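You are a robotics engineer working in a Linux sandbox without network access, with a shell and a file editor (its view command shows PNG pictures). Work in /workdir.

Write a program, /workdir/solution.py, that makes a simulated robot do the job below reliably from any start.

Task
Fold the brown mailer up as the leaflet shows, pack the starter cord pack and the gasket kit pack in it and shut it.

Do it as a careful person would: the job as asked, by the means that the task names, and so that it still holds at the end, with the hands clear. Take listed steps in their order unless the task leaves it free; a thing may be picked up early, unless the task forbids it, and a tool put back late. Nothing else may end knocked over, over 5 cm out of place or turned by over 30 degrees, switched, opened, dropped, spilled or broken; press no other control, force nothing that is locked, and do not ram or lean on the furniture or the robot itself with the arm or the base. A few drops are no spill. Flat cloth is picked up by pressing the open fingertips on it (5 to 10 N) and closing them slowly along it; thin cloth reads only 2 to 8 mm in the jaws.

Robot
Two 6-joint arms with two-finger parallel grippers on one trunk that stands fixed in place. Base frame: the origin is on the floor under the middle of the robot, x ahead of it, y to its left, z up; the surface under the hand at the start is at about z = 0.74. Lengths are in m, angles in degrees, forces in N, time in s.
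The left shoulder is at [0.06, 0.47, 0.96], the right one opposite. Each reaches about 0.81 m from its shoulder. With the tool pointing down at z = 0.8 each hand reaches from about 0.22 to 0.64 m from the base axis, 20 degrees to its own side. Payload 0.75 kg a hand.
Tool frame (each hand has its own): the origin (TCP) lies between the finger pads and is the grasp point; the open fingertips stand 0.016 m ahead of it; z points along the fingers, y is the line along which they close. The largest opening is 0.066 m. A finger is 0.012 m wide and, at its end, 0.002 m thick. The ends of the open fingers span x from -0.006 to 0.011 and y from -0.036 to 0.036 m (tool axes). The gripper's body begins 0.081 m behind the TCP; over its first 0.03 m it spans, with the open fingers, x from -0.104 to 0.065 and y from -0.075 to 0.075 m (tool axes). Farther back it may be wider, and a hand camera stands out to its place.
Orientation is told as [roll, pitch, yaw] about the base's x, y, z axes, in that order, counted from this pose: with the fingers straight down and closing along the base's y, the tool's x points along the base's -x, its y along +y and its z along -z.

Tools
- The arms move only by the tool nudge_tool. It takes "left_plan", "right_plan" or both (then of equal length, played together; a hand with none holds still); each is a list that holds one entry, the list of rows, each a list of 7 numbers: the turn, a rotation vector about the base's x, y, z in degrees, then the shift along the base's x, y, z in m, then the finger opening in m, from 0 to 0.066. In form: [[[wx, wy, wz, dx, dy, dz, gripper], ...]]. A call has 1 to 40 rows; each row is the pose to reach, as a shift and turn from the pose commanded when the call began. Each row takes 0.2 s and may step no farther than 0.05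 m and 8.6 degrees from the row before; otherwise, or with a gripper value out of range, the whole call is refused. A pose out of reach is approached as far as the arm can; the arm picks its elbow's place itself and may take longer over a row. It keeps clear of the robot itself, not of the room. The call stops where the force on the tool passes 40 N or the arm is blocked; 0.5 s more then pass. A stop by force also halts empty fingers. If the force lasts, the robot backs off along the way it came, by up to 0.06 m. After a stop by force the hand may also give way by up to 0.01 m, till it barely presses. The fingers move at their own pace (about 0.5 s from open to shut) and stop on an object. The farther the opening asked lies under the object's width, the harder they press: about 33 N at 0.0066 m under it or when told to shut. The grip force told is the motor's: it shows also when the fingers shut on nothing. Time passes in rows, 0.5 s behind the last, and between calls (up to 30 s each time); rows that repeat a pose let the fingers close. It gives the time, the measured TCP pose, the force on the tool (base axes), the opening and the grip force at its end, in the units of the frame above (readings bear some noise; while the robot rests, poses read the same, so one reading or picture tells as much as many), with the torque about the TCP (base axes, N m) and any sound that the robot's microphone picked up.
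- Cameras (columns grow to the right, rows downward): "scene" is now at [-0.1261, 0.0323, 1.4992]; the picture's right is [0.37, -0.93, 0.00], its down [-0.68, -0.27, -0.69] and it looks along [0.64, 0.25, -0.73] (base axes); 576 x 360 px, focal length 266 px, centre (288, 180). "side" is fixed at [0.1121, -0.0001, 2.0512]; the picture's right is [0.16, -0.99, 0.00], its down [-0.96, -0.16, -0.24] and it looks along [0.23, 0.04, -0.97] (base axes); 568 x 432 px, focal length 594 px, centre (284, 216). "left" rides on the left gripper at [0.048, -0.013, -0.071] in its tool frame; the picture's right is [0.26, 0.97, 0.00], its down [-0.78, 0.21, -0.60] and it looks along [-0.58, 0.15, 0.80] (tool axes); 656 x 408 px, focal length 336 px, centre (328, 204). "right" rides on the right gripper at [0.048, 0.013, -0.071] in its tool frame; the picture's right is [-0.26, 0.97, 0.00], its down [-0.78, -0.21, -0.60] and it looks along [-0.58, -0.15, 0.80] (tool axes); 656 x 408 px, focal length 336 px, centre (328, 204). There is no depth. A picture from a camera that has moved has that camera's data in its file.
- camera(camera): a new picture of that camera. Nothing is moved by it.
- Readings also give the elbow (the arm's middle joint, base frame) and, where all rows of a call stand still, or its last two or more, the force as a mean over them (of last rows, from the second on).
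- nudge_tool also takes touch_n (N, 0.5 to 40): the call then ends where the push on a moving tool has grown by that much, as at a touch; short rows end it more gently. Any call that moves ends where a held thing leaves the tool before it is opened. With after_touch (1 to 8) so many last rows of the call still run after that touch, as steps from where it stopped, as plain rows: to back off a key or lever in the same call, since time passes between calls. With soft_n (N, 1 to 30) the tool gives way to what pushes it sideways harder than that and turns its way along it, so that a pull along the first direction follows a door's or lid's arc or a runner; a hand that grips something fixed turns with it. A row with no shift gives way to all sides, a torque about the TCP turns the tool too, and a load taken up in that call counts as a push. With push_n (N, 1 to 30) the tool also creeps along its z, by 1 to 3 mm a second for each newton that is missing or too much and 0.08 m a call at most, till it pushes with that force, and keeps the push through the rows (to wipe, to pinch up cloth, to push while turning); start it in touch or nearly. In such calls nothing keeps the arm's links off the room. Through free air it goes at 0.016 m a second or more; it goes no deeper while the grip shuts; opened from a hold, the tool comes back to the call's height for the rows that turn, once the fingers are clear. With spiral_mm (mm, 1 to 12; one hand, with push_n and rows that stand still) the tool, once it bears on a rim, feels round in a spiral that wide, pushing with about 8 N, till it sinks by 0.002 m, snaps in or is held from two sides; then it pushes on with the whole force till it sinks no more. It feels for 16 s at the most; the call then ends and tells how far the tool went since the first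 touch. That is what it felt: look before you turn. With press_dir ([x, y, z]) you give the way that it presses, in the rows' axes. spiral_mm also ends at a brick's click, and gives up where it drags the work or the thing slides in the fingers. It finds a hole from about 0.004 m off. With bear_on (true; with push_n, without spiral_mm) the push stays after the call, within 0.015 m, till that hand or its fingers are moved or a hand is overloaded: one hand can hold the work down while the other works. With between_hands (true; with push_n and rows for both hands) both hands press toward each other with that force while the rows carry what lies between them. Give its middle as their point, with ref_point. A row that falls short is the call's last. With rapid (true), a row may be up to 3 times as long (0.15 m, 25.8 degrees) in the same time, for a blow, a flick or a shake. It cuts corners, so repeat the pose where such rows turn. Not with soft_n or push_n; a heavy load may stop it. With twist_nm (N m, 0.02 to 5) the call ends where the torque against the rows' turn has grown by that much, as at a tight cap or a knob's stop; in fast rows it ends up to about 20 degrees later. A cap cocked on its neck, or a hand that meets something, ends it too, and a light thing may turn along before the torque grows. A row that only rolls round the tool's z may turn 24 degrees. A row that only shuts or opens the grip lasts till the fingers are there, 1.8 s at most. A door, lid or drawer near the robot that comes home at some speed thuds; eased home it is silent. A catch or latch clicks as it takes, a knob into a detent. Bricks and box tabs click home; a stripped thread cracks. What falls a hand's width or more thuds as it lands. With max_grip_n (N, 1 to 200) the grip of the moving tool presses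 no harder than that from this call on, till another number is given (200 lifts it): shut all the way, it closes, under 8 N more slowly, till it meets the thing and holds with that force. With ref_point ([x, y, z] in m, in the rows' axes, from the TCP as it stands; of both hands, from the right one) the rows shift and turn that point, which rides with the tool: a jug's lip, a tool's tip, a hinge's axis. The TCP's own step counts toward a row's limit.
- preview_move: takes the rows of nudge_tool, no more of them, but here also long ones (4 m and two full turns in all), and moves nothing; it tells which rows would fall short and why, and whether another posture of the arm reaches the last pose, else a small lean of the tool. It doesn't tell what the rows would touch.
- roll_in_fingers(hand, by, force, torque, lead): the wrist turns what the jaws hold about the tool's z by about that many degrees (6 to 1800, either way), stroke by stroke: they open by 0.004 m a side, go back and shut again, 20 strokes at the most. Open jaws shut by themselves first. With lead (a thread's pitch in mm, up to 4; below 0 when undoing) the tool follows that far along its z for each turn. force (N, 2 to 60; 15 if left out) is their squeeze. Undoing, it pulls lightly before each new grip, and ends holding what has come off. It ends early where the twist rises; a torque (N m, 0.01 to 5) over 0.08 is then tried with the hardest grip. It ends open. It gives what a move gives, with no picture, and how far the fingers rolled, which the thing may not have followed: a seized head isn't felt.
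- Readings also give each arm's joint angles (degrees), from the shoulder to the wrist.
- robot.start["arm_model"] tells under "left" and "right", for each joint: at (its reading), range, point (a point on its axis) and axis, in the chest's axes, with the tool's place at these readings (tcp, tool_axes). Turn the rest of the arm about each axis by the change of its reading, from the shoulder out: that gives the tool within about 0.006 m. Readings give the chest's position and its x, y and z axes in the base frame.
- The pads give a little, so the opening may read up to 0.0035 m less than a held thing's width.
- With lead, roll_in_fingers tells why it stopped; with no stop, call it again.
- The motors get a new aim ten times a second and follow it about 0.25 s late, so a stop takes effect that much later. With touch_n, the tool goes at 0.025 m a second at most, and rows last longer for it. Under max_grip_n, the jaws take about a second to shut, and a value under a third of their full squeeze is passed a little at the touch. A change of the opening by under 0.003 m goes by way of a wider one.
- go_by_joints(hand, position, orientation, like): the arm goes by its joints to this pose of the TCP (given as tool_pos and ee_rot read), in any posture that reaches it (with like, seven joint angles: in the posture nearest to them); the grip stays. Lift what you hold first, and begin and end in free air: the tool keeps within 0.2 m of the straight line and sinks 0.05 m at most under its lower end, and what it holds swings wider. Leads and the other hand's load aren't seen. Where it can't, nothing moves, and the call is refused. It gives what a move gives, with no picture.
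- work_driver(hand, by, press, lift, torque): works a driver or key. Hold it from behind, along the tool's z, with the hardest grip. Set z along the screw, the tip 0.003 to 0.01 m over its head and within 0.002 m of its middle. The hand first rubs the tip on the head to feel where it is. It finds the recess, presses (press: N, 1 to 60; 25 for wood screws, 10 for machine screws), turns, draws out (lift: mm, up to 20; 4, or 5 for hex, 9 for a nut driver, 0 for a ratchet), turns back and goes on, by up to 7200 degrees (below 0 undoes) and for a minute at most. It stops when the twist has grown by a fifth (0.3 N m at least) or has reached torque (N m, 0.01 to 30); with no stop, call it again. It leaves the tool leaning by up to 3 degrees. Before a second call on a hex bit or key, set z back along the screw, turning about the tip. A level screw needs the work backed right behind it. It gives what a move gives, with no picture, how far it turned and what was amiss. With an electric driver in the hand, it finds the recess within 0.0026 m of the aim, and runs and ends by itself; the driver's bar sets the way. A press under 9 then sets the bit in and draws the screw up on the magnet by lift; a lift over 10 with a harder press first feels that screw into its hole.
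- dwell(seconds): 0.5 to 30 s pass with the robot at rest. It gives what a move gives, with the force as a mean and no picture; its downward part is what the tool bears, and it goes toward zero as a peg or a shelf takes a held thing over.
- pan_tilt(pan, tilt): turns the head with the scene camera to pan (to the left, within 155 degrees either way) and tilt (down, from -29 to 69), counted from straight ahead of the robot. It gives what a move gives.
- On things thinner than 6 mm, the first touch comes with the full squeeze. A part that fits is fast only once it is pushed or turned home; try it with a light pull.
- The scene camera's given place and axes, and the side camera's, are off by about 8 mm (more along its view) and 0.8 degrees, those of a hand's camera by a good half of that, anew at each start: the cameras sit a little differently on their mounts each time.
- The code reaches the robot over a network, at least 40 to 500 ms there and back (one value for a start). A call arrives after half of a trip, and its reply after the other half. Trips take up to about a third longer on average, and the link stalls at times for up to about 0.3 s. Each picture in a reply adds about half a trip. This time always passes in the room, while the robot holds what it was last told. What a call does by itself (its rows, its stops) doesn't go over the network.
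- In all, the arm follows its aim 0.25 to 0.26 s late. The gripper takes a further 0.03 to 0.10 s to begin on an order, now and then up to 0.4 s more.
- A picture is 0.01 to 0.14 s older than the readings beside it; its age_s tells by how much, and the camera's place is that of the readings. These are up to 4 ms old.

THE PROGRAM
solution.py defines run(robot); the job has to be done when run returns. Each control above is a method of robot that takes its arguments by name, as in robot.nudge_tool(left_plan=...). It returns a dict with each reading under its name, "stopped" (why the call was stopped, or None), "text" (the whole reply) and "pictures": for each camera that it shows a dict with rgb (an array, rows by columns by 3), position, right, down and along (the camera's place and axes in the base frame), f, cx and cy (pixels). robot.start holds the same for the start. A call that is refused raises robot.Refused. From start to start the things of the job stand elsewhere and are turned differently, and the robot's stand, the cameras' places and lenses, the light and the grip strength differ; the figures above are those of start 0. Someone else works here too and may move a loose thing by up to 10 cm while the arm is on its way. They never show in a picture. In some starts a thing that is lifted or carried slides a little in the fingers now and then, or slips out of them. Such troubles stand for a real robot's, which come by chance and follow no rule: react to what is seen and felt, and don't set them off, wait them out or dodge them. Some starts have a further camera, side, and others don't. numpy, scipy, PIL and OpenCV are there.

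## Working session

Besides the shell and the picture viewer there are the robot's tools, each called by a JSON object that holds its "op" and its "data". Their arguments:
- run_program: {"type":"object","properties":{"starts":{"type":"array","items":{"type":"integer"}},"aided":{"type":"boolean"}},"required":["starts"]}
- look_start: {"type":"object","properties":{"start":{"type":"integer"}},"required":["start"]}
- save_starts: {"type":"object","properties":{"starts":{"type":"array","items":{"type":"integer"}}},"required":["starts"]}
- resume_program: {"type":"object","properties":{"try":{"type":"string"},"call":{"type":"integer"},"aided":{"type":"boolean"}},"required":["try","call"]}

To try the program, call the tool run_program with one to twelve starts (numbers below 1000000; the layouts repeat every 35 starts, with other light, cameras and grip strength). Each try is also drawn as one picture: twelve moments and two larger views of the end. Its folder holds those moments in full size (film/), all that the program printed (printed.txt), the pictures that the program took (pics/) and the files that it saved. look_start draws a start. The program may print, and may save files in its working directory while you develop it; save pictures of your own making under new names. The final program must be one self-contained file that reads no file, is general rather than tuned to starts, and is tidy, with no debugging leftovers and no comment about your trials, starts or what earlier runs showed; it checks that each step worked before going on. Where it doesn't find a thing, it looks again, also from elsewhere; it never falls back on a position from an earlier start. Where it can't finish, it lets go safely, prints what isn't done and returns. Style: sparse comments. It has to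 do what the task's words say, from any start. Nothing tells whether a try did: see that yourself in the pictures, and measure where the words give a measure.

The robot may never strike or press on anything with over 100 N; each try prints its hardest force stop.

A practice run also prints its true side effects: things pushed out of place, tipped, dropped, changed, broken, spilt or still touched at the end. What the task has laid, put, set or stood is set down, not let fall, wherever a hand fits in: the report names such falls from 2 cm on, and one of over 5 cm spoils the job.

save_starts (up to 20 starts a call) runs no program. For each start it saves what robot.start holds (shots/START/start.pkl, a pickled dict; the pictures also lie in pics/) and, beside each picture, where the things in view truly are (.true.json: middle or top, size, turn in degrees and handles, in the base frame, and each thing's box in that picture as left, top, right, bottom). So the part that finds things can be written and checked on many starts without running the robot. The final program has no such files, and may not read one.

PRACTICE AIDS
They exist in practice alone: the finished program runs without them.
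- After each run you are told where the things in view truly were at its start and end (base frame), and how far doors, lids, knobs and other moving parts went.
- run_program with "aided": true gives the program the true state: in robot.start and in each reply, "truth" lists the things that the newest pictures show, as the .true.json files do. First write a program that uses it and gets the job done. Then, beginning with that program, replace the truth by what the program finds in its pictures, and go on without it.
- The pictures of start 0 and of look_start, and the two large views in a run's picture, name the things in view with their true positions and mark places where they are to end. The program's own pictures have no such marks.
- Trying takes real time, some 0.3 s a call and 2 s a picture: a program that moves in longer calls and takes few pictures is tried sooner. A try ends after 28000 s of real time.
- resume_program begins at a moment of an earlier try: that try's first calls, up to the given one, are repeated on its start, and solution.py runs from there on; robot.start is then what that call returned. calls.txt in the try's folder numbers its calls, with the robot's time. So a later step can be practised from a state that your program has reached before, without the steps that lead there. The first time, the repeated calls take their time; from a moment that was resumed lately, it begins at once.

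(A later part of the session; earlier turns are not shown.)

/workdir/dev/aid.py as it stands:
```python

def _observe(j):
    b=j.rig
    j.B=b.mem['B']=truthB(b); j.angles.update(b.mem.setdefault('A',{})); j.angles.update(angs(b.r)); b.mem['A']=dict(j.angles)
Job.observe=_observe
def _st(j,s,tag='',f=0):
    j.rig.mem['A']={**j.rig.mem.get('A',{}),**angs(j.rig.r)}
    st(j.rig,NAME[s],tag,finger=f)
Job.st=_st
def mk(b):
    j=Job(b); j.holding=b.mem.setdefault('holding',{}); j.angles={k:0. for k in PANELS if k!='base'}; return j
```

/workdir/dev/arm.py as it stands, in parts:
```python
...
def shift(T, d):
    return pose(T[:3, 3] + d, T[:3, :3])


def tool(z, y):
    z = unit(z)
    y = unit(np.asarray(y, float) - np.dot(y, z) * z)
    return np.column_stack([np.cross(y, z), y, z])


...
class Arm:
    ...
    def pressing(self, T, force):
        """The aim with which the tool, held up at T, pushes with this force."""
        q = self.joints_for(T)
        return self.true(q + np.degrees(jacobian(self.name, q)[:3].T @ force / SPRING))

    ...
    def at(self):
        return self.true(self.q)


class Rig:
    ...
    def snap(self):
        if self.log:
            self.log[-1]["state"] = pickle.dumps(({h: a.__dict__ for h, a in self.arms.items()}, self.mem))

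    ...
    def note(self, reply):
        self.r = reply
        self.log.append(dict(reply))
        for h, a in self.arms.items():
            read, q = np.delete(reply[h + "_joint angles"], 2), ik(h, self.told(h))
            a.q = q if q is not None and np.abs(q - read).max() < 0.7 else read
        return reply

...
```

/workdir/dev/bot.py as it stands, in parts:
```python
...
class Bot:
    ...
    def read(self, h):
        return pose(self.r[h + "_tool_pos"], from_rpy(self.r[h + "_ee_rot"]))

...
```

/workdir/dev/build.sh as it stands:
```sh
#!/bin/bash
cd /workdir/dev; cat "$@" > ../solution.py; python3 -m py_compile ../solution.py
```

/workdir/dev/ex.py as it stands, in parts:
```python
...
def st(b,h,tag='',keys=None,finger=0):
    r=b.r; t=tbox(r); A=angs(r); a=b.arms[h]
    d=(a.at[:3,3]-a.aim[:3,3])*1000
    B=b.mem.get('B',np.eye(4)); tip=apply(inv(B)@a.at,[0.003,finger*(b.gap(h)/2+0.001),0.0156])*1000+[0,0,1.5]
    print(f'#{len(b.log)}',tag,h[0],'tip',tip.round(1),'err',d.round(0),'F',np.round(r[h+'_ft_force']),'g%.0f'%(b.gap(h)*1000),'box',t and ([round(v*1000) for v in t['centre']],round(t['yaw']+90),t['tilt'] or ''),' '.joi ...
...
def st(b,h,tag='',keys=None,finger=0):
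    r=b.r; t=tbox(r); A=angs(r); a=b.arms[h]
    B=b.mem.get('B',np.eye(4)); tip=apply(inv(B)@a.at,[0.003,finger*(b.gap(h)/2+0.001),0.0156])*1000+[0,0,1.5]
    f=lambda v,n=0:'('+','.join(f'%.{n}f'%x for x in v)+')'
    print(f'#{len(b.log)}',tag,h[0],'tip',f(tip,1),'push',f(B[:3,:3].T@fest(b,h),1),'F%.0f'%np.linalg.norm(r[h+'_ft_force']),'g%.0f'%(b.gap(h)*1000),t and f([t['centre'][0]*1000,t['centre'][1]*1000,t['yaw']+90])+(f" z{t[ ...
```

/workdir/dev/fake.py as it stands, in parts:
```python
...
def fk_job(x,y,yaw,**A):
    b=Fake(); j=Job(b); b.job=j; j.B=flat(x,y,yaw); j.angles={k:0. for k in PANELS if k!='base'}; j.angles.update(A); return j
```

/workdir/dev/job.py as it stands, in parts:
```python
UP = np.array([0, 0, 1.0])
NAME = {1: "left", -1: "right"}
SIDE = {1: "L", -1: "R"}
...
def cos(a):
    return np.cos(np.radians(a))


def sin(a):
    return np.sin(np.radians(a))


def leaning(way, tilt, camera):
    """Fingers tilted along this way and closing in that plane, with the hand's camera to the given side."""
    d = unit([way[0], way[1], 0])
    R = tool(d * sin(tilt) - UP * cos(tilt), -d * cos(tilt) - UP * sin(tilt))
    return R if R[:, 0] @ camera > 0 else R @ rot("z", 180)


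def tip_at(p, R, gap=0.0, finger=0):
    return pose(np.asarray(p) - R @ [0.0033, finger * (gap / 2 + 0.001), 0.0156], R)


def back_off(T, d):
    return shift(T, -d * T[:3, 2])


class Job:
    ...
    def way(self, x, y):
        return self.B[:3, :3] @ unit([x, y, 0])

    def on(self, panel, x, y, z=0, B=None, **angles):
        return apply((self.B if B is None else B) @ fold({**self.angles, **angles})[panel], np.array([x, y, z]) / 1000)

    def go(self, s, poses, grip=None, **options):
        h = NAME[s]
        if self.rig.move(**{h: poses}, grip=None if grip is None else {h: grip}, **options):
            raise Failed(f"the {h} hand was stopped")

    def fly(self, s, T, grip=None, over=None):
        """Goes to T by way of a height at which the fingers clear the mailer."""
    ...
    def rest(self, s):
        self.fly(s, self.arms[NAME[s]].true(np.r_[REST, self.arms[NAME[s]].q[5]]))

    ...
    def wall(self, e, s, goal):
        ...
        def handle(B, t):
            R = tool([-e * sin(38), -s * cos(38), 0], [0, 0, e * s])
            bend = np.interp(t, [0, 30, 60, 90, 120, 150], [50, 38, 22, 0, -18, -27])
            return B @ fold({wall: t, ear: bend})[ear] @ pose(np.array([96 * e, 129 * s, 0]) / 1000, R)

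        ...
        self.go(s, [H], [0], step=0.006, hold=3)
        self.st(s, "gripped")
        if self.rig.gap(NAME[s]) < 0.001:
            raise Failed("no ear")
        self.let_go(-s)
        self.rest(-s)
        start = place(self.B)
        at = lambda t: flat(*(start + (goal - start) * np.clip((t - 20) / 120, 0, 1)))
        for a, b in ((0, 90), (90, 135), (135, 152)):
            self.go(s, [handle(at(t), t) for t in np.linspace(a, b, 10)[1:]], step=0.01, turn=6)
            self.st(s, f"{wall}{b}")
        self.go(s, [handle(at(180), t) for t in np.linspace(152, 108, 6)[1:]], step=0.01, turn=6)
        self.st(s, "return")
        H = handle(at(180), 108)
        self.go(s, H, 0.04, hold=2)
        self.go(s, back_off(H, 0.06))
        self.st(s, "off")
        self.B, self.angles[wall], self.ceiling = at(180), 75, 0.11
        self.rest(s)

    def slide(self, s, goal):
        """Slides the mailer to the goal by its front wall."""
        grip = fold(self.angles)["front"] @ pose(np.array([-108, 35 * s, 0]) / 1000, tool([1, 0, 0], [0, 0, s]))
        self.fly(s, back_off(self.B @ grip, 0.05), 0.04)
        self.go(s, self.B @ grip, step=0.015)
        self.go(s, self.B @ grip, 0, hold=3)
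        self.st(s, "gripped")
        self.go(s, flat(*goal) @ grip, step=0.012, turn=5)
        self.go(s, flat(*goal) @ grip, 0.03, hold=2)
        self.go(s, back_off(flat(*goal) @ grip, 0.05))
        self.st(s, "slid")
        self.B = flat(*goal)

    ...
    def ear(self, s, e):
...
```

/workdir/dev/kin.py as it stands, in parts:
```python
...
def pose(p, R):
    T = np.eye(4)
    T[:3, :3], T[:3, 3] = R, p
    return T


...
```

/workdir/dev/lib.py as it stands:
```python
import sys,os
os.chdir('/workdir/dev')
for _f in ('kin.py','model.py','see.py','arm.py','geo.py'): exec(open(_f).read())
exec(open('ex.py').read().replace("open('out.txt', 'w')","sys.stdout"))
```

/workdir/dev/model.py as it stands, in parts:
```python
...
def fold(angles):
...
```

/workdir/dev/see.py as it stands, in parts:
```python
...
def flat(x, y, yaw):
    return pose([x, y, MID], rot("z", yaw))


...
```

```bash
cd /workdir/dev
cp job.py job_v1.py; python3 - <<'E'
s=open('job.py').read()
a=s.index("        for a, b in ((0, 90), (90, 135), (135, 152)):"); b=s.index("        self.st(s, \"return\")")
s=s[:a]+'''        self.go(s, [handle(at(t), t) for t in np.linspace(0, 142, 25)[1:]], step=0.01, turn=6)
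        self.st(s, f"{wall}142")
        self.observe()
        self.flatten(e, -s)
        self.go(s, [handle(at(180), t) for t in np.linspace(142, 108, 6)[1:]], step=0.01, turn=6)
'''+s[b:]
s=s.replace('''    def slide(self, s, goal):''','''    def flatten(self, e, s):
        """Presses a wall flat while the other hand, which has folded it over, waits open round its ear."""
        wall, arm = "back" if e > 0 else "front", self.arms[NAME[s]]
        R = leaning(self.way(0.5, -s), 22, self.way(-e, 0))
        T = lambda t, force=0: arm.pressing(tip_at(self.on(wall, 106 * e, 25 * s, -2.5, **{wall: t}), R), -force * UP)
        t0 = self.angles[wall]
        self.fly(s, shift(T(t0), 0.04 * UP), 0, over=0.11)
        self.go(s, [shift(T(t0), 0.01 * UP), T(t0, 8)], step=0.008)
        self.go(-s, self.arms[NAME[-s]].aim, 0.045, hold=2)
        self.st(s, "pressing")
        for t, f in ((155, 10), (170, 10), (174, 14), (174, 18)):
            self.go(s, T(t, f), step=0.004)
            self.st(s, f"press{t} {f}")
        self.go(s, [T(t, 5) for t in np.linspace(170, t0, 5)], step=0.008)
        self.go(-s, self.arms[NAME[-s]].aim, 0, hold=3)
        self.st(-s, "regripped")
        self.go(s, shift(T(t0), 0.08 * UP))
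        self.rest(s)

    def slide(self, s, goal):''')
s=s.replace("self.B, self.angles[wall], self.ceiling = at(180), 75, 0.11","self.B, self.angles[wall], self.ceiling = at(180), 90, 0.11")
open('job.py','w').write(s)
E
cat > t25.py <<'E'
from fake import *
def obs(j):
    pass
j=fk_job(.33,.02,35); 
_f=Job.flatten
def fl(j,e,s):
    j.B=flat(*j.goal); w='back' if e>0 else 'front'; j.angles[w]=138; j.angles[w[0]+'ear'+SIDE[-s]]=-20; sk=j.rig.skip; j.rig.box=True; j.rig.skip=(w,w[0]+'ear'+SIDE[-s]); _f(j,e,s); j.rig.box=False; j.rig.skip=sk
Job.flatten=fl
j.goal=np.array([.36,0.0,-35]); j.wall(1,1,j.goal); j.rig.box=True; j.rig.skip=('base','front','fearL','fearR')
j.angles['bearL']=0; j.goal=np.array([.38,0,0.]); j.wall(-1,1,j.goal)
E
python3 t25.py
```

```text
pushed  r:q3>70 q4 2..29 q5 49..62 q6 13..34 l:q3>111 q4 0..2 q5 29..59 q6 43..81 | 
lifted  l:q3>104 q4 2..2 q5 31..40 q6 82..82 | 
gripped  l:q3>107 q4 2..79 q5 40..56 q6 82..165 | l:body/table:11 l:cam/table:24
back142  r:q3>69 q4 0..29 q5 49..62 q6 13..18 l:q3>80 q4 63..99 q5 33..56 q6 -6..152 | l:d405/table:7 l:body/table:17
pressing  r:q3>91 q4 -20..0 q5 34..62 q6 18..136 l:q3>80 q4 65..65 q5 55..55 q6 -6..-6 | r:f-/lid:-1 r:cam/lid:-1 r:body/wingR:-1 r:f+/lid:-1 l:cam/wingL:7
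press155 10  r:q3>93 q4 -21..-21 q5 33..33 q6 139..139 | r:f-/lid:-1 r:body/wingR:-1 r:f+/lid:-1 r:body/lid:-1 r:cam/lid:-1
press170 10  r:q3>93 q4 -22..-22 q5 32..32 q6 140..140 | r:f-/lid:-1 r:cam/lid:-1 r:body/wingR:-1 r:f-/wingR:-1 r:f-/base:-1
press174 14  r:q3>93 q4 -22..-22 q5 32..32 q6 141..141 | r:f+/base:-1 r:f-/base:-1 r:f+/lid:-1 r:cam/lid:-1 r:f-/lid:-1
press174 18  r:q3>93 q4 -22..-22 q5 32..32 q6 141..141 | r:f+/lid:-1 r:cam/lid:-1 r:f+/base:-1 r:f-/wingR:-1 r:body/lid:-1
regripped  r:q3>93 q4 -23..-20 q5 32..34 q6 136..140 l:q3>80 q4 65..65 q5 55..55 q6 -6..-6 | r:f-/lid:-1 r:body/wingR:-1 r:cam/lid:-1 r:f+/lid:-1 r:body/lid:-1
return  r:q3>90 q4 -18..0 q5 39..62 q6 131..133 l:q3>54 q4 53..60 q5 60..76 q6 5..43 | l:d405/table:11 r:body/wingR:21 r:f-/lid:24 r:cam/tuck:24 l:body/table:24
off  l:q3>53 q4 51..53 q5 76..82 q6 43..44 | l:d405/table:11
pushed  l:q3>53 q4 -0..51 q5 45..84 q6 1..47 r:q3>96 q4 -29..-2 q5 24..59 q6 131..142 | r:d405/wingR:-1 r:f+/wingR:-1 r:f+/lid:-1 r:f-/wingR:-1 r:body/tuck:-1
lifted  l:q3>96 q4 11..12 q5 44..50 q6 3..7 | l:f+/outerL:21
gripped  l:q3>97 q4 10..131 q5 37..58 q6 -110..6 | l:body/table:11 l:cam/table:24
front142  r:q3>96 q4 -28..0 q5 24..62 q6 131..141 l:q3>109 q4 68..117 q5 37..53 q6 -95..111 | r:d405/wingR:-1 r:f+/wingR:-1 r:f+/lid:-1 r:f-/wingR:-1 r:body/tuck:-1
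pressing  r:q3>92 q4 0..6 q5 30..62 q6 -103..133 l:q3>109 q4 72..72 q5 53..53 q6 111..111 | l:f-/outerL:7 l:f-/topL:15 l:f-/innerL:16 l:body/innerL:17 r:cam/tuck:19
press155 10  r:q3>93 q4 7..7 q5 29..29 q6 -105..-105 | r:f+/base:5 r:f-/base:5 r:f+/fearR:16 r:cam/lid:21
press170 10  r:q3>92 q4 8..8 q5 28..28 q6 -106..-106 | r:f+/base:-1 r:f-/base:-1 r:f+/fearR:8 r:cam/lid:17 r:cam/fearR:21
press174 14  r:q3>93 q4 8..8 q5 28..28 q6 -106..-106 | r:f-/base:-1 r:f+/base:-1 r:f+/fearR:2 r:cam/fearR:13 r:cam/lid:18
press174 18  r:q3>93 q4 8..8 q5 29..29 q6 -106..-106 | r:f+/base:-1 r:f-/base:-1 r:f+/fearR:-1 r:cam/fearR:8 r:body/fearR:16
regripped  r:q3>92 q4 6..8 q5 27..29 q6 -106..-103 l:q3>109 q4 72..72 q5 53..53 q6 111..111 | r:f+/base:1 r:f-/base:1 r:f+/fearR:13 r:cam/lid:14 l:body/innerL:17
return  r:q3>91 q4 -0..5 q5 34..62 q6 -102..-101 l:q3>112 q4 77..98 q5 43..49 q6 55..101 | l:d405/table:11 r:cam/tuck:20 l:body/table:24
off  l:q3>123 q4 88..98 q5 43..46 q6 55..60 | l:d405/table:11
```

```bash
cd /workdir/dev; sed -i 's/R = leaning(self.way(0.5, -s), 22, self.way(-e, 0))/R = leaning(self.way(-0.3 * e, -s), 22, self.way(-1, 0))/' job.py
cat > e19.py <<'E'
def go(b,robot):
    j=mk(b); j.observe()
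    j.wall(1,1,np.array([0.37,0.0,0.])); j.observe()
E
echo "29 9" > resume.txt; ./build.sh kin.py model.py see.py arm.py ex.py job.py aid.py e19.py; sed -i 's/j.goal=np.array(\[.36,0.0,-35\])/j.goal=np.array([.37,0,0])/' t25.py; python3 t25.py | head -12 | tail -9
```

```text
back142  r:q3>69 q4 0..29 q5 49..62 q6 13..18 l:q3>118 q4 83..128 q5 30..48 q6 -40..152 | l:d405/table:7 l:body/table:17
pressing  r:q3>73 q4 3..24 q5 51..61 q6 15..19 l:q3>119 q4 124..124 q5 31..31 q6 -40..-40 | r:f+/lid:-1 r:f-/lid:-1 l:cam/wingL:7 l:f+/outerL:7 r:cam/wingR:11
press155 10  r:q3>78 q4 25..25 q5 49..49 q6 14..14 | r:f-/lid:-1 r:f+/lid:-1 r:cam/lid:-1 r:cam/wingR:-1 r:f-/wingR:3
press170 10  r:q3>79 q4 25..25 q5 47..47 q6 13..13 | r:f+/lid:-1 r:f+/base:-1 r:cam/wingR:-1 r:f-/base:-1 r:f-/lid:-1
press174 14  r:q3>80 q4 25..25 q5 47..47 q6 13..13 | r:f+/lid:-1 r:f-/base:-1 r:f-/lid:-1 r:f-/wingR:-1 r:f+/base:-1
press174 18  r:q3>80 q4 25..25 q5 47..47 q6 13..13 | r:f-/lid:-1 r:f+/lid:-1 r:f-/base:-1 r:f+/base:-1 r:cam/wingR:-1
regripped  r:q3>76 q4 24..26 q5 47..51 q6 13..15 l:q3>119 q4 124..124 q5 31..31 q6 -40..-40 | r:f+/lid:-1 r:cam/wingR:-1 r:f-/lid:-1 r:cam/lid:-1 r:f-/base:1
return  r:q3>72 q4 0..23 q5 56..62 q6 17..20 l:q3>108 q4 89..113 q5 32..41 q6 -24..22 | l:d405/table:11 r:f-/lid:23 r:f+/lid:24 l:body/table:24
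off  l:q3>108 q4 83..89 q5 41..45 q6 22..25 | l:d405/table:11Traceback (most recent call last):
  File "/workdir/dev/t25.py", line 10, in <module>
    j.angles['bearL']=0; j.goal=np.array([.38,0,0.]); j.wall(-1,1,j.goal)
                                                      ~~~~~~^^^^^^^^^^^^^
  File "<string>", line 128, in wall
  File "<string>", line 90, in lift
  File "/workdir/dev/fake.py", line 35, in <lambda>
    Job.st=lambda j,s,tag='',f=0:j.rig.report(tag)
                                 ~~~~~~~~~~~~^^^^^
  File "/workdir/dev/fake.py", line 33, in report
    print(tag,'UNREACH'*bool(s.bad),' '.join(f"{h[0]}:q3>{s.lo[h][2]:.0f} q4 {s.lo[h][3]:.0f}..{s.hi[h][3]:.0f} q5 {s.lo[h][4]:.0f}..{s.hi[h][4]:.0f} q6 {s.lo[h][5]:.0f}..{s.hi[h][5]:.0f}" for h in s.lo),'|',worst(s.w,0.025,5)); s.reset()
    ~~~~~^^^^^^^^^^^^^^^^^^^^^^^^^^^^^^^^^^^^^^^^^^^^^^^^^^^^^^^^^^^^^^^^^^^^^^^^^^^^^^^^^^^^^^^^^^^^^^^^^^^^^^^^^^^^^^^^^^^^^^^^^^^^^^^^^^^^^^^^^^^^^^^^^^^^^^^^^^^^^^^^^^^^^^^^^^^^^^^^^^^^^^^^^^^^^^^^^^^^^^^^^^^^^^^^^^^^^^^^^^
  File "<string>", line 5, in print
BrokenPipeError: [Errno 32] Broken pipe
Exception ignored on flushing sys.stdout:
BrokenPipeError: [Errno 32] Broken pipe
```

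{"op": "resume_program", "data": {"try": "029_start4", "call": 9, "aided": true}}

```text
start 4: the program ran to its end; ended at 88 s after 30 calls; force stops 0; side effects: none; picture: runs/044_start4/film.png
truly, at the start (base frame, m): brown mailer middle [0.304, -0.021, 0.741], turned -88.0 degrees; starter cord pack middle [0.364, 0.355, 0.749], turned -8.0 degrees; brown mailer inside top [0.308, -0.021, 0.743], turned -88.0 degrees; gasket kit pack middle [0.498, -0.245, 0.749], turned 27.0 degrees; brown mailer left back ear middle [0.386, 0.097, 0.741], turned to 0.0 degrees (shut 90.0, open 0.0); brown mailer left inner wall middle [0.296, 0.173, 0.741], turned to 0.0 degrees (shut 90.0, open 0.0); brown mailer left wall top middle [0.297, 0.139, 0.741], turned to 0.0 degrees (shut 90.0, open 0.0); brown mailer left outer wall middle [0.299, 0.104, 0.741], turned to -0.0 degrees (shut 90.0, open 0.0); brown mailer left lid wing middle [0.474, 0.091, 0.741], turned to 0.0 degrees (shut 90.0, open 0.0); brown mailer right outer wall middle [0.309, -0.146, 0.741], turned to -0.0 degrees (shut 90.0, open 0.0); brown mailer right front ear middle [0.222, -0.14, 0.741], turned to -0.0 degrees (shut 90.0, open 0.0); brown mailer left front ear middle [0.213, 0.09, 0.741], turned to -0.0 degrees (shut 90.0, open 0.0); brown mailer front wall middle [0.217, -0.025, 0.741], turned to 0.0 degrees (shut 90.0, open 0.0); brown mailer back wall middle [0.392, -0.017, 0.741], turned to -0.0 degrees (shut 90.0, open 0.0); brown mailer right wall top middle [0.311, -0.181, 0.741], turned to 0.0 degrees (shut 90.0, open 0.0); brown mailer right back ear middle [0.396, -0.132, 0.741], turned to 0.0 degrees (shut 90.0, open 0.0)
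truly, at the end (base frame, m): brown mailer middle [0.355, -0.001, 0.741], turned -92.0 degrees; starter cord pack middle [0.364, 0.355, 0.749], turned -8.0 degrees; brown mailer inside top [0.359, -0.001, 0.743], turned -92.0 degrees; gasket kit pack middle [0.498, -0.245, 0.749], turned 27.0 degrees; brown mailer right lid wing middle [0.404, -0.108, 0.86], turned to 0.1 degrees (shut 90.0, open 0.0); brown mailer left lid wing middle [0.413, 0.102, 0.86], turned to 0.1 degrees (shut 90.0, open 0.0); brown mailer right inner wall middle [0.347, -0.195, 0.742], turned to 0.1 degrees (shut 90.0, open 0.0); brown mailer left inner wall middle [0.363, 0.193, 0.742], turned to -0.0 degrees (shut 90.0, open 0.0); brown mailer right back ear middle [0.418, -0.116, 0.772], turned to -27.0 degrees (shut 90.0, open 0.0); brown mailer right wall top middle [0.349, -0.161, 0.742], turned to 0.1 degrees (shut 90.0, open 0.0); brown mailer left wall top middle [0.362, 0.159, 0.742], turned to -0.1 degrees (shut 90.0, open 0.0); brown mailer tuck flap middle [0.406, -0.003, 0.942], turned to -0.0 degrees (shut 90.0, open 0.0); brown mailer left back ear middle [0.424, 0.11, 0.772], turned to -19.2 degrees (shut 90.0, open 0.0); brown mailer left outer wall middle [0.36, 0.124, 0.742], turned to 0.3 degrees (shut 90.0, open 0.0); brown mailer right outer wall middle [0.35, -0.126, 0.742], turned to 0.1 degrees (shut 90.0, open 0.0); brown mailer lid middle [0.408, -0.003, 0.859], turned to 0.7 degrees (shut 90.0, open 0.0)
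truly, parts that move: brown mailer left back ear turns from 90 (shut) to 0 (open) degrees: 0 at the start, -51.1 to 46.3 on the way, -19.2 at the end; brown mailer left inner wall turns from 90 (shut) to 0 (open) degrees: 0 at the start, 0 to 0 on the way, -0 at the end; brown mailer left wall top turns from 90 (shut) to 0 (open) degrees: 0 at the start, -0.1 to 0 on the way, -0.1 at the end; brown mailer left outer wall turns from 90 (shut) to 0 (open) degrees: -0 at the start, -0 to 0.5 on the way, 0.3 at the end; brown mailer left lid wing turns from 90 (shut) to 0 (open) degrees: 0 at the start, 0 to 0.1 on the way, 0.1 at the end; brown mailer right outer wall turns from 90 (shut) to 0 (open) degrees: -0 at the start, -0.1 to 0.4 on the way, 0.1 at the end; brown mailer right front ear turns from 90 (shut) to 0 (open) degrees: -0 at the start, -0 to 0.1 on the way, 0.1 at the end; brown mailer left front ear turns from 90 (shut) to 0 (open) degrees: -0 at the start, -0 to 1 on the way, 1 at the end
```

```bash
cat $(ls -d /workdir/runs/* | tail -1)/out.txt
```

```text
resumed 29 9 15.5 15.7
#15 pushed l tip (81.0,139.1,1.2) push (0.5,-5.2,-4.6) F18 g66 (327,16,34)  
#16 lifted l tip (80.0,116.2,40.5) push (0.3,-0.7,-0.5) F11 g66 (328,15,33) bearL=4 
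#20 gripped l tip (87.8,100.2,25.8) push (1.1,4.6,-1.3) F11 g2 (333,7,31) bearL=46 
#24 back142 l tip (118.3,43.3,30.4) push (1.0,-4.5,-3.3) F7 g2 (360,-4,0) back=139 bearL=-23 front=1 
#27 pressing r tip (21.1,-27.8,32.4) push (-0.4,-0.0,-5.4) F10 g0 (359,-3,-1) back=143 bearL=-18 bearR=-14 front=1 
#28 press155 10 r tip (19.9,-27.6,28.9) push (-1.4,2.1,-12.8) F23 g0 (359,-3,-1) back=147 bearL=-23 bearR=-22 front=1 
#29 press170 10 r tip (19.5,-26.9,26.2) push (-0.4,6.0,-20.9) F26 g0 (359,-3,-1) back=150 bearL=-31 bearR=-30 front=1 
#30 press174 14 r tip (18.7,-26.6,24.4) push (-0.1,6.2,-25.7) F29 g0 (359,-3,-1) back=152 bearL=-39 bearR=-39 front=1 
#31 press174 18 r tip (17.2,-27.0,22.0) push (-0.4,4.9,-27.2) F25 g0 (359,-3,-1) back=156 bearL=-51 bearR=-51 front=1 
#33 regripped l tip (44.4,120.5,29.2) push (1.5,-1.8,-1.3) F10 g2 (353,-2,-2) z743 t1 back=139 bearL=-23 bearR=-27 front=1 
#36 return l tip (57.1,121.9,33.7) push (1.4,-1.5,-1.1) F11 g2 (357,-2,-3) z750 t4 back=104 bearL=-8 fearL=1 front=1 
#38 off l tip (56.0,168.3,70.9) push (-1.1,0.8,1.0) F12 g40 (355,-1,-2) back=91 bearL=-19 bearR=-27 fearL=1 
```

```bash
cd /workdir/dev; cat > e18.py <<'E'
def go(b,robot):
    j=mk(b); j.observe(); j.st(1,'start'); s=e=1
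    def handle(B, t):
        R = tool([-e * sin(38), -s * cos(38), 0], [0, 0, e * s])
        bend = np.interp(t, [0, 30, 60, 90, 120, 150], [50, 38, 22, 0, -18, -27])
        return B @ fold({'back': t, 'bearL': bend})['bearL'] @ pose(np.array([96 * e, 129 * s, 0]) / 1000, R)
    B=flat(.37,0,0)
    j.go(1,[handle(B,t) for t in (146,152)],step=.01); j.st(1,'152')
    b.snap(); b.note(robot.dwell(seconds=30)); j.st(1,'dwelt')
    j.go(1,[handle(B,t) for t in np.linspace(150,108,6)],step=.01); j.st(1,'108')
    j.go(1,handle(B,108),0.04,hold=2); j.go(1,back_off(handle(B,108),.06)); j.st(1,'off')
    b.snap(); b.note(robot.dwell(seconds=30)); j.st(1,'dwelt')
E
echo "44 24" > resume.txt; ./build.sh kin.py model.py see.py arm.py ex.py job.py aid.py e18.py
```

```text
(no output)
```

{"op": "resume_program", "data": {"try": "044_start4", "call": 24, "aided": true}}

```text
start 4: the program ran to its end; ended at 127 s after 6 calls; force stops 0; side effects: none; picture: runs/045_start4/film.png
truly, at the start (base frame, m): brown mailer middle [0.304, -0.021, 0.741], turned -88.0 degrees; starter cord pack middle [0.364, 0.355, 0.749], turned -8.0 degrees; brown mailer inside top [0.308, -0.021, 0.743], turned -88.0 degrees; gasket kit pack middle [0.498, -0.245, 0.749], turned 27.0 degrees; brown mailer left back ear middle [0.386, 0.097, 0.741], turned to 0.0 degrees (shut 90.0, open 0.0); brown mailer left inner wall middle [0.296, 0.173, 0.741], turned to 0.0 degrees (shut 90.0, open 0.0); brown mailer left wall top middle [0.297, 0.139, 0.741], turned to 0.0 degrees (shut 90.0, open 0.0); brown mailer left outer wall middle [0.299, 0.104, 0.741], turned to -0.0 degrees (shut 90.0, open 0.0); brown mailer left lid wing middle [0.474, 0.091, 0.741],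 turned to 0.0 degrees (shut 90.0, open 0.0); brown mailer right outer wall middle [0.309, -0.146, 0.741], turned to -0.0 degrees (shut 90.0, open 0.0); brown mailer right front ear middle [0.222, -0.14, 0.741], turned to -0.0 degrees (shut 90.0, open 0.0); brown mailer left front ear middle [0.213, 0.09, 0.741], turned to -0.0 degrees (shut 90.0, open 0.0); brown mailer front wall middle [0.217, -0.025, 0.741], turned to 0.0 degrees (shut 90.0, open 0.0); brown mailer back wall middle [0.392, -0.017, 0.741], turned to -0.0 degrees (shut 90.0, open 0.0); brown mailer right wall top middle [0.311, -0.181, 0.741], turned to 0.0 degrees (shut 90.0, open 0.0); brown mailer right back ear middle [0.396, -0.132, 0.741], turned to 0.0 degrees (shut 90.0, open 0.0)
truly, at the end (base frame, m): brown mailer middle [0.344, 0.019, 0.741], turned -104.0 degrees; starter cord pack middle [0.364, 0.355, 0.749], turned -8.0 degrees; brown mailer inside top [0.347, 0.018, 0.743], turned -104.0 degrees; gasket kit pack middle [0.498, -0.245, 0.749], turned 27.0 degrees; brown mailer left back ear middle [0.427, 0.117, 0.772], turned to 3.2 degrees (shut 90.0, open 0.0); brown mailer left lid wing middle [0.431, 0.106, 0.86], turned to 0.1 degrees (shut 90.0, open 0.0); brown mailer left wall top middle [0.382, 0.175, 0.742], turned to 1.0 degrees (shut 90.0, open 0.0); brown mailer left inner wall middle [0.39, 0.208, 0.743], turned to 0.1 degrees (shut 90.0, open 0.0); brown mailer left outer wall middle [0.374, 0.141, 0.742], turned to 0.4 degrees (shut 90.0, open 0.0); brown mailer left front ear middle [0.287, 0.152, 0.742], turned to 1.2 degrees (shut 90.0, open 0.0); brown mailer lid middle [0.406, 0.004, 0.859], turned to -0.2 degrees (shut 90.0, open 0.0); brown mailer back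 wall middle [0.4, 0.005, 0.773], turned to 86.4 degrees (shut 90.0, open 0.0); brown mailer right lid wing middle [0.38, -0.098, 0.86], turned to 0.1 degrees (shut 90.0, open 0.0); brown mailer tuck flap middle [0.411, 0.003, 0.942], turned to 0.0 degrees (shut 90.0, open 0.0); brown mailer front wall middle [0.258, 0.041, 0.742], turned to 0.9 degrees (shut 90.0, open 0.0); brown mailer right back ear middle [0.377, -0.107, 0.771], turned to -10.8 degrees (shut 90.0, open 0.0)
truly, parts that move: brown mailer left back ear turns from 90 (shut) to 0 (open) degrees: 0 at the start, -25.1 to 49.3 on the way, 3.2 at the end; brown mailer left inner wall turns from 90 (shut) to 0 (open) degrees: 0 at the start, 0 to 0.1 on the way, 0.1 at the end; brown mailer left wall top turns from 90 (shut) to 0 (open) degrees: 0 at the start, 0 to 1 on the way, 1 at the end; brown mailer left outer wall turns from 90 (shut) to 0 (open) degrees: -0 at the start, -0 to 2.4 on the way, 0.4 at the end; brown mailer left lid wing turns from 90 (shut) to 0 (open) degrees: 0 at the start, 0 to 0.1 on the way, 0.1 at the end; brown mailer right outer wall turns from 90 (shut) to 0 (open) degrees: -0 at the start, -0 to 0.2 on the way, 0.1 at the end; brown mailer right front ear turns from 90 (shut) to 0 (open) degrees: -0 at the start, -0 to -0 on the way, 0 at the end; brown mailer left front ear turns from 90 (shut) to 0 (open) degrees: -0 at the start, -0 to 2.2 on the way, 1.2 at the end
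```

```bash
cat $(ls -d /workdir/runs/* | tail -1)/out.txt
```

```text
resumed 44 24 58.5 59.2
#24 start l tip (38.6,112.0,31.4) push (4.4,-4.1,-4.7) F6 g2 (363,4,-1) back=138 bearL=-22 
#25 152 l tip (37.4,110.7,31.1) push (2.0,-2.4,-4.2) F9 g3 (362,3,-2) z742 t1 back=142 bearL=-22 front=1 
#26 dwelt l tip (35.5,111.5,28.3) push (2.8,-2.6,-3.2) F7 g2 (360,4,-3) z745 t2 back=146 bearL=-25 fearL=2 front=1 outerL=2 
#27 108 l tip (53.1,115.1,33.1) push (0.4,-0.6,-0.1) F12 g2 (345,18,-14) z746 t2 back=108 bearL=2 bearR=-11 fearL=1 front=1 outerL=1 topL=1 
#29 off l tip (48.0,158.7,71.2) push (-0.8,2.5,1.4) F13 g40 (344,19,-14) back=86 bearL=3 bearR=-11 fearL=1 front=1 topL=1 
#30 dwelt l tip (46.1,160.6,74.4) push (4.3,-4.1,-4.7) F5 g40 (344,19,-14) back=86 bearL=3 bearR=-11 fearL=1 front=1 topL=1 
```

```bash
cd /workdir/dev; ls -la
```

```text
total 328
drwxr-xr-x 2 agent agent  4096 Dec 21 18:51 .
drwxr-xr-x 8 agent agent  4096 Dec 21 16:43 ..
-rw-r--r-- 1 agent agent   432 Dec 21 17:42 aid.py
-rw-r--r-- 1 agent agent   805 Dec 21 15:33 an.py
-rw-r--r-- 1 agent agent  9576 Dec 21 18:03 arm.py
-rw-r--r-- 1 agent agent  4790 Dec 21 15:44 bot.py
-rwxr-xr-x 1 agent agent    93 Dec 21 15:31 build.sh
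-rw-r--r-- 1 agent agent   857 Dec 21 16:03 cal_2.pkl
-rw-r--r-- 1 agent agent   857 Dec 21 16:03 cal_4.pkl
-rw-r--r-- 1 agent agent   896 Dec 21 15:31 e1.py
-rw-r--r-- 1 agent agent  2661 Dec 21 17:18 e10.py
-rw-r--r-- 1 agent agent  1586 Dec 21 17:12 e11.py
-rw-r--r-- 1 agent agent  2797 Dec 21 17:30 e12.py
-rw-r--r-- 1 agent agent   389 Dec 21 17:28 e13.py
-rw-r--r-- 1 agent agent   411 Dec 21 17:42 e14.py
-rw-r--r-- 1 agent agent  1197 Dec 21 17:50 e15.py
-rw-r--r-- 1 agent agent   322 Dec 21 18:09 e16.py
-rw-r--r-- 1 agent agent  1646 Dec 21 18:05 e17.py
-rw-r--r-- 1 agent agent   732 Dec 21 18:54 e18.py
-rw-r--r-- 1 agent agent    95 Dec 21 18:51 e19.py
-rw-r--r-- 1 agent agent  1576 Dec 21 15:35 e2.py
-rw-r--r-- 1 agent agent  1104 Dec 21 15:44 e3.py
-rw-r--r-- 1 agent agent  1421 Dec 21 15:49 e4.py
-rw-r--r-- 1 agent agent  1293 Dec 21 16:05 e5.py
-rw-r--r-- 1 agent agent  2473 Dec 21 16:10 e6.py
-rw-r--r-- 1 agent agent  1161 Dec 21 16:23 e7.py
-rw-r--r-- 1 agent agent  3171 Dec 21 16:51 e8.py
-rw-r--r-- 1 agent agent  1200 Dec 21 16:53 e9.py
-rw-r--r-- 1 agent agent  3430 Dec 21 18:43 ex.py
-rw-r--r-- 1 agent agent  2446 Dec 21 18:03 fake.py
-rw-r--r-- 1 agent agent  2392 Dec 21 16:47 geo.py
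-rw-r--r-- 1 agent agent 13250 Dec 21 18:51 job.py
-rw-r--r-- 1 agent agent 12240 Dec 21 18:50 job_v1.py
-rw-r--r-- 1 agent agent  2233 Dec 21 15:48 kin.py
-rw-r--r-- 1 agent agent   193 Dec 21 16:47 lib.py
-rw-r--r-- 1 agent agent  3573 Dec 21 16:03 model.py
-rw-r--r-- 1 agent agent  1152 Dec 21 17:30 prim.py
-rw-r--r-- 1 agent agent     6 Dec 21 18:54 resume.txt
-rw-r--r-- 1 agent agent  5829 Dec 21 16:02 see.py
-rw-r--r-- 1 agent agent   823 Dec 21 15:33 sheet.py
-rw-r--r-- 1 agent agent   619 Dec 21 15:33 t1.py
-rw-r--r-- 1 agent agent  1855 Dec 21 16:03 t10.py
-rw-r--r-- 1 agent agent  1662 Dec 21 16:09 t11.py
-rw-r--r-- 1 agent agent   991 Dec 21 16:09 t12.py
-rw-r--r-- 1 agent agent   647 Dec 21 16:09 t13.py
-rw-r--r-- 1 agent agent   595 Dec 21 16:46 t14.py
-rw-r--r-- 1 agent agent   706 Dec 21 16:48 t15.py
-rw-r--r-- 1 agent agent   639 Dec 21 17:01 t16.py
-rw-r--r-- 1 agent agent   308 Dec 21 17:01 t17.py
-rw-r--r-- 1 agent agent   472 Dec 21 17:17 t18.py
-rw-r--r-- 1 agent agent   703 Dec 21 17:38 t19.py
-rw-r--r-- 1 agent agent  2969 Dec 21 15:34 t2.py
-rw-r--r-- 1 agent agent   588 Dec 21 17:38 t20.py
-rw-r--r-- 1 agent agent  1399 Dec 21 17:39 t21.py
-rw-r--r-- 1 agent agent   480 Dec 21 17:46 t22.py
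-rw-r--r-- 1 agent agent   473 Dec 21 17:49 t23.py
-rw-r--r-- 1 agent agent   526 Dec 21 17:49 t24.py
-rw-r--r-- 1 agent agent   500 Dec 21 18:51 t25.py
-rw-r--r-- 1 agent agent   578 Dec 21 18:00 t26.py
-rw-r--r-- 1 agent agent  1402 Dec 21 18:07 t27.py
-rw-r--r-- 1 agent agent   440 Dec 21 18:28 t28.py
-rw-r--r-- 1 agent agent   818 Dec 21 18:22 t29.py
-rw-r--r-- 1 agent agent  1017 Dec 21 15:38 t3.py
-rw-r--r-- 1 agent agent  1640 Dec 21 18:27 t30.py
-rw-r--r-- 1 agent agent   824 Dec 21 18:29 t31.py
-rw-r--r-- 1 agent agent   246 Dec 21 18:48 t32.py
-rw-r--r-- 1 agent agent  1548 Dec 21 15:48 t4.py
-rw-r--r-- 1 agent agent  1005 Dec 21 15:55 t5.py
-rw-r--r-- 1 agent agent  1040 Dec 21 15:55 t6.py
-rw-r--r-- 1 agent agent  1633 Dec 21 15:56 t7.py
-rw-r--r-- 1 agent agent  3947 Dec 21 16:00 t8.py
-rw-r--r-- 1 agent agent  2229 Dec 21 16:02 t9.py
```

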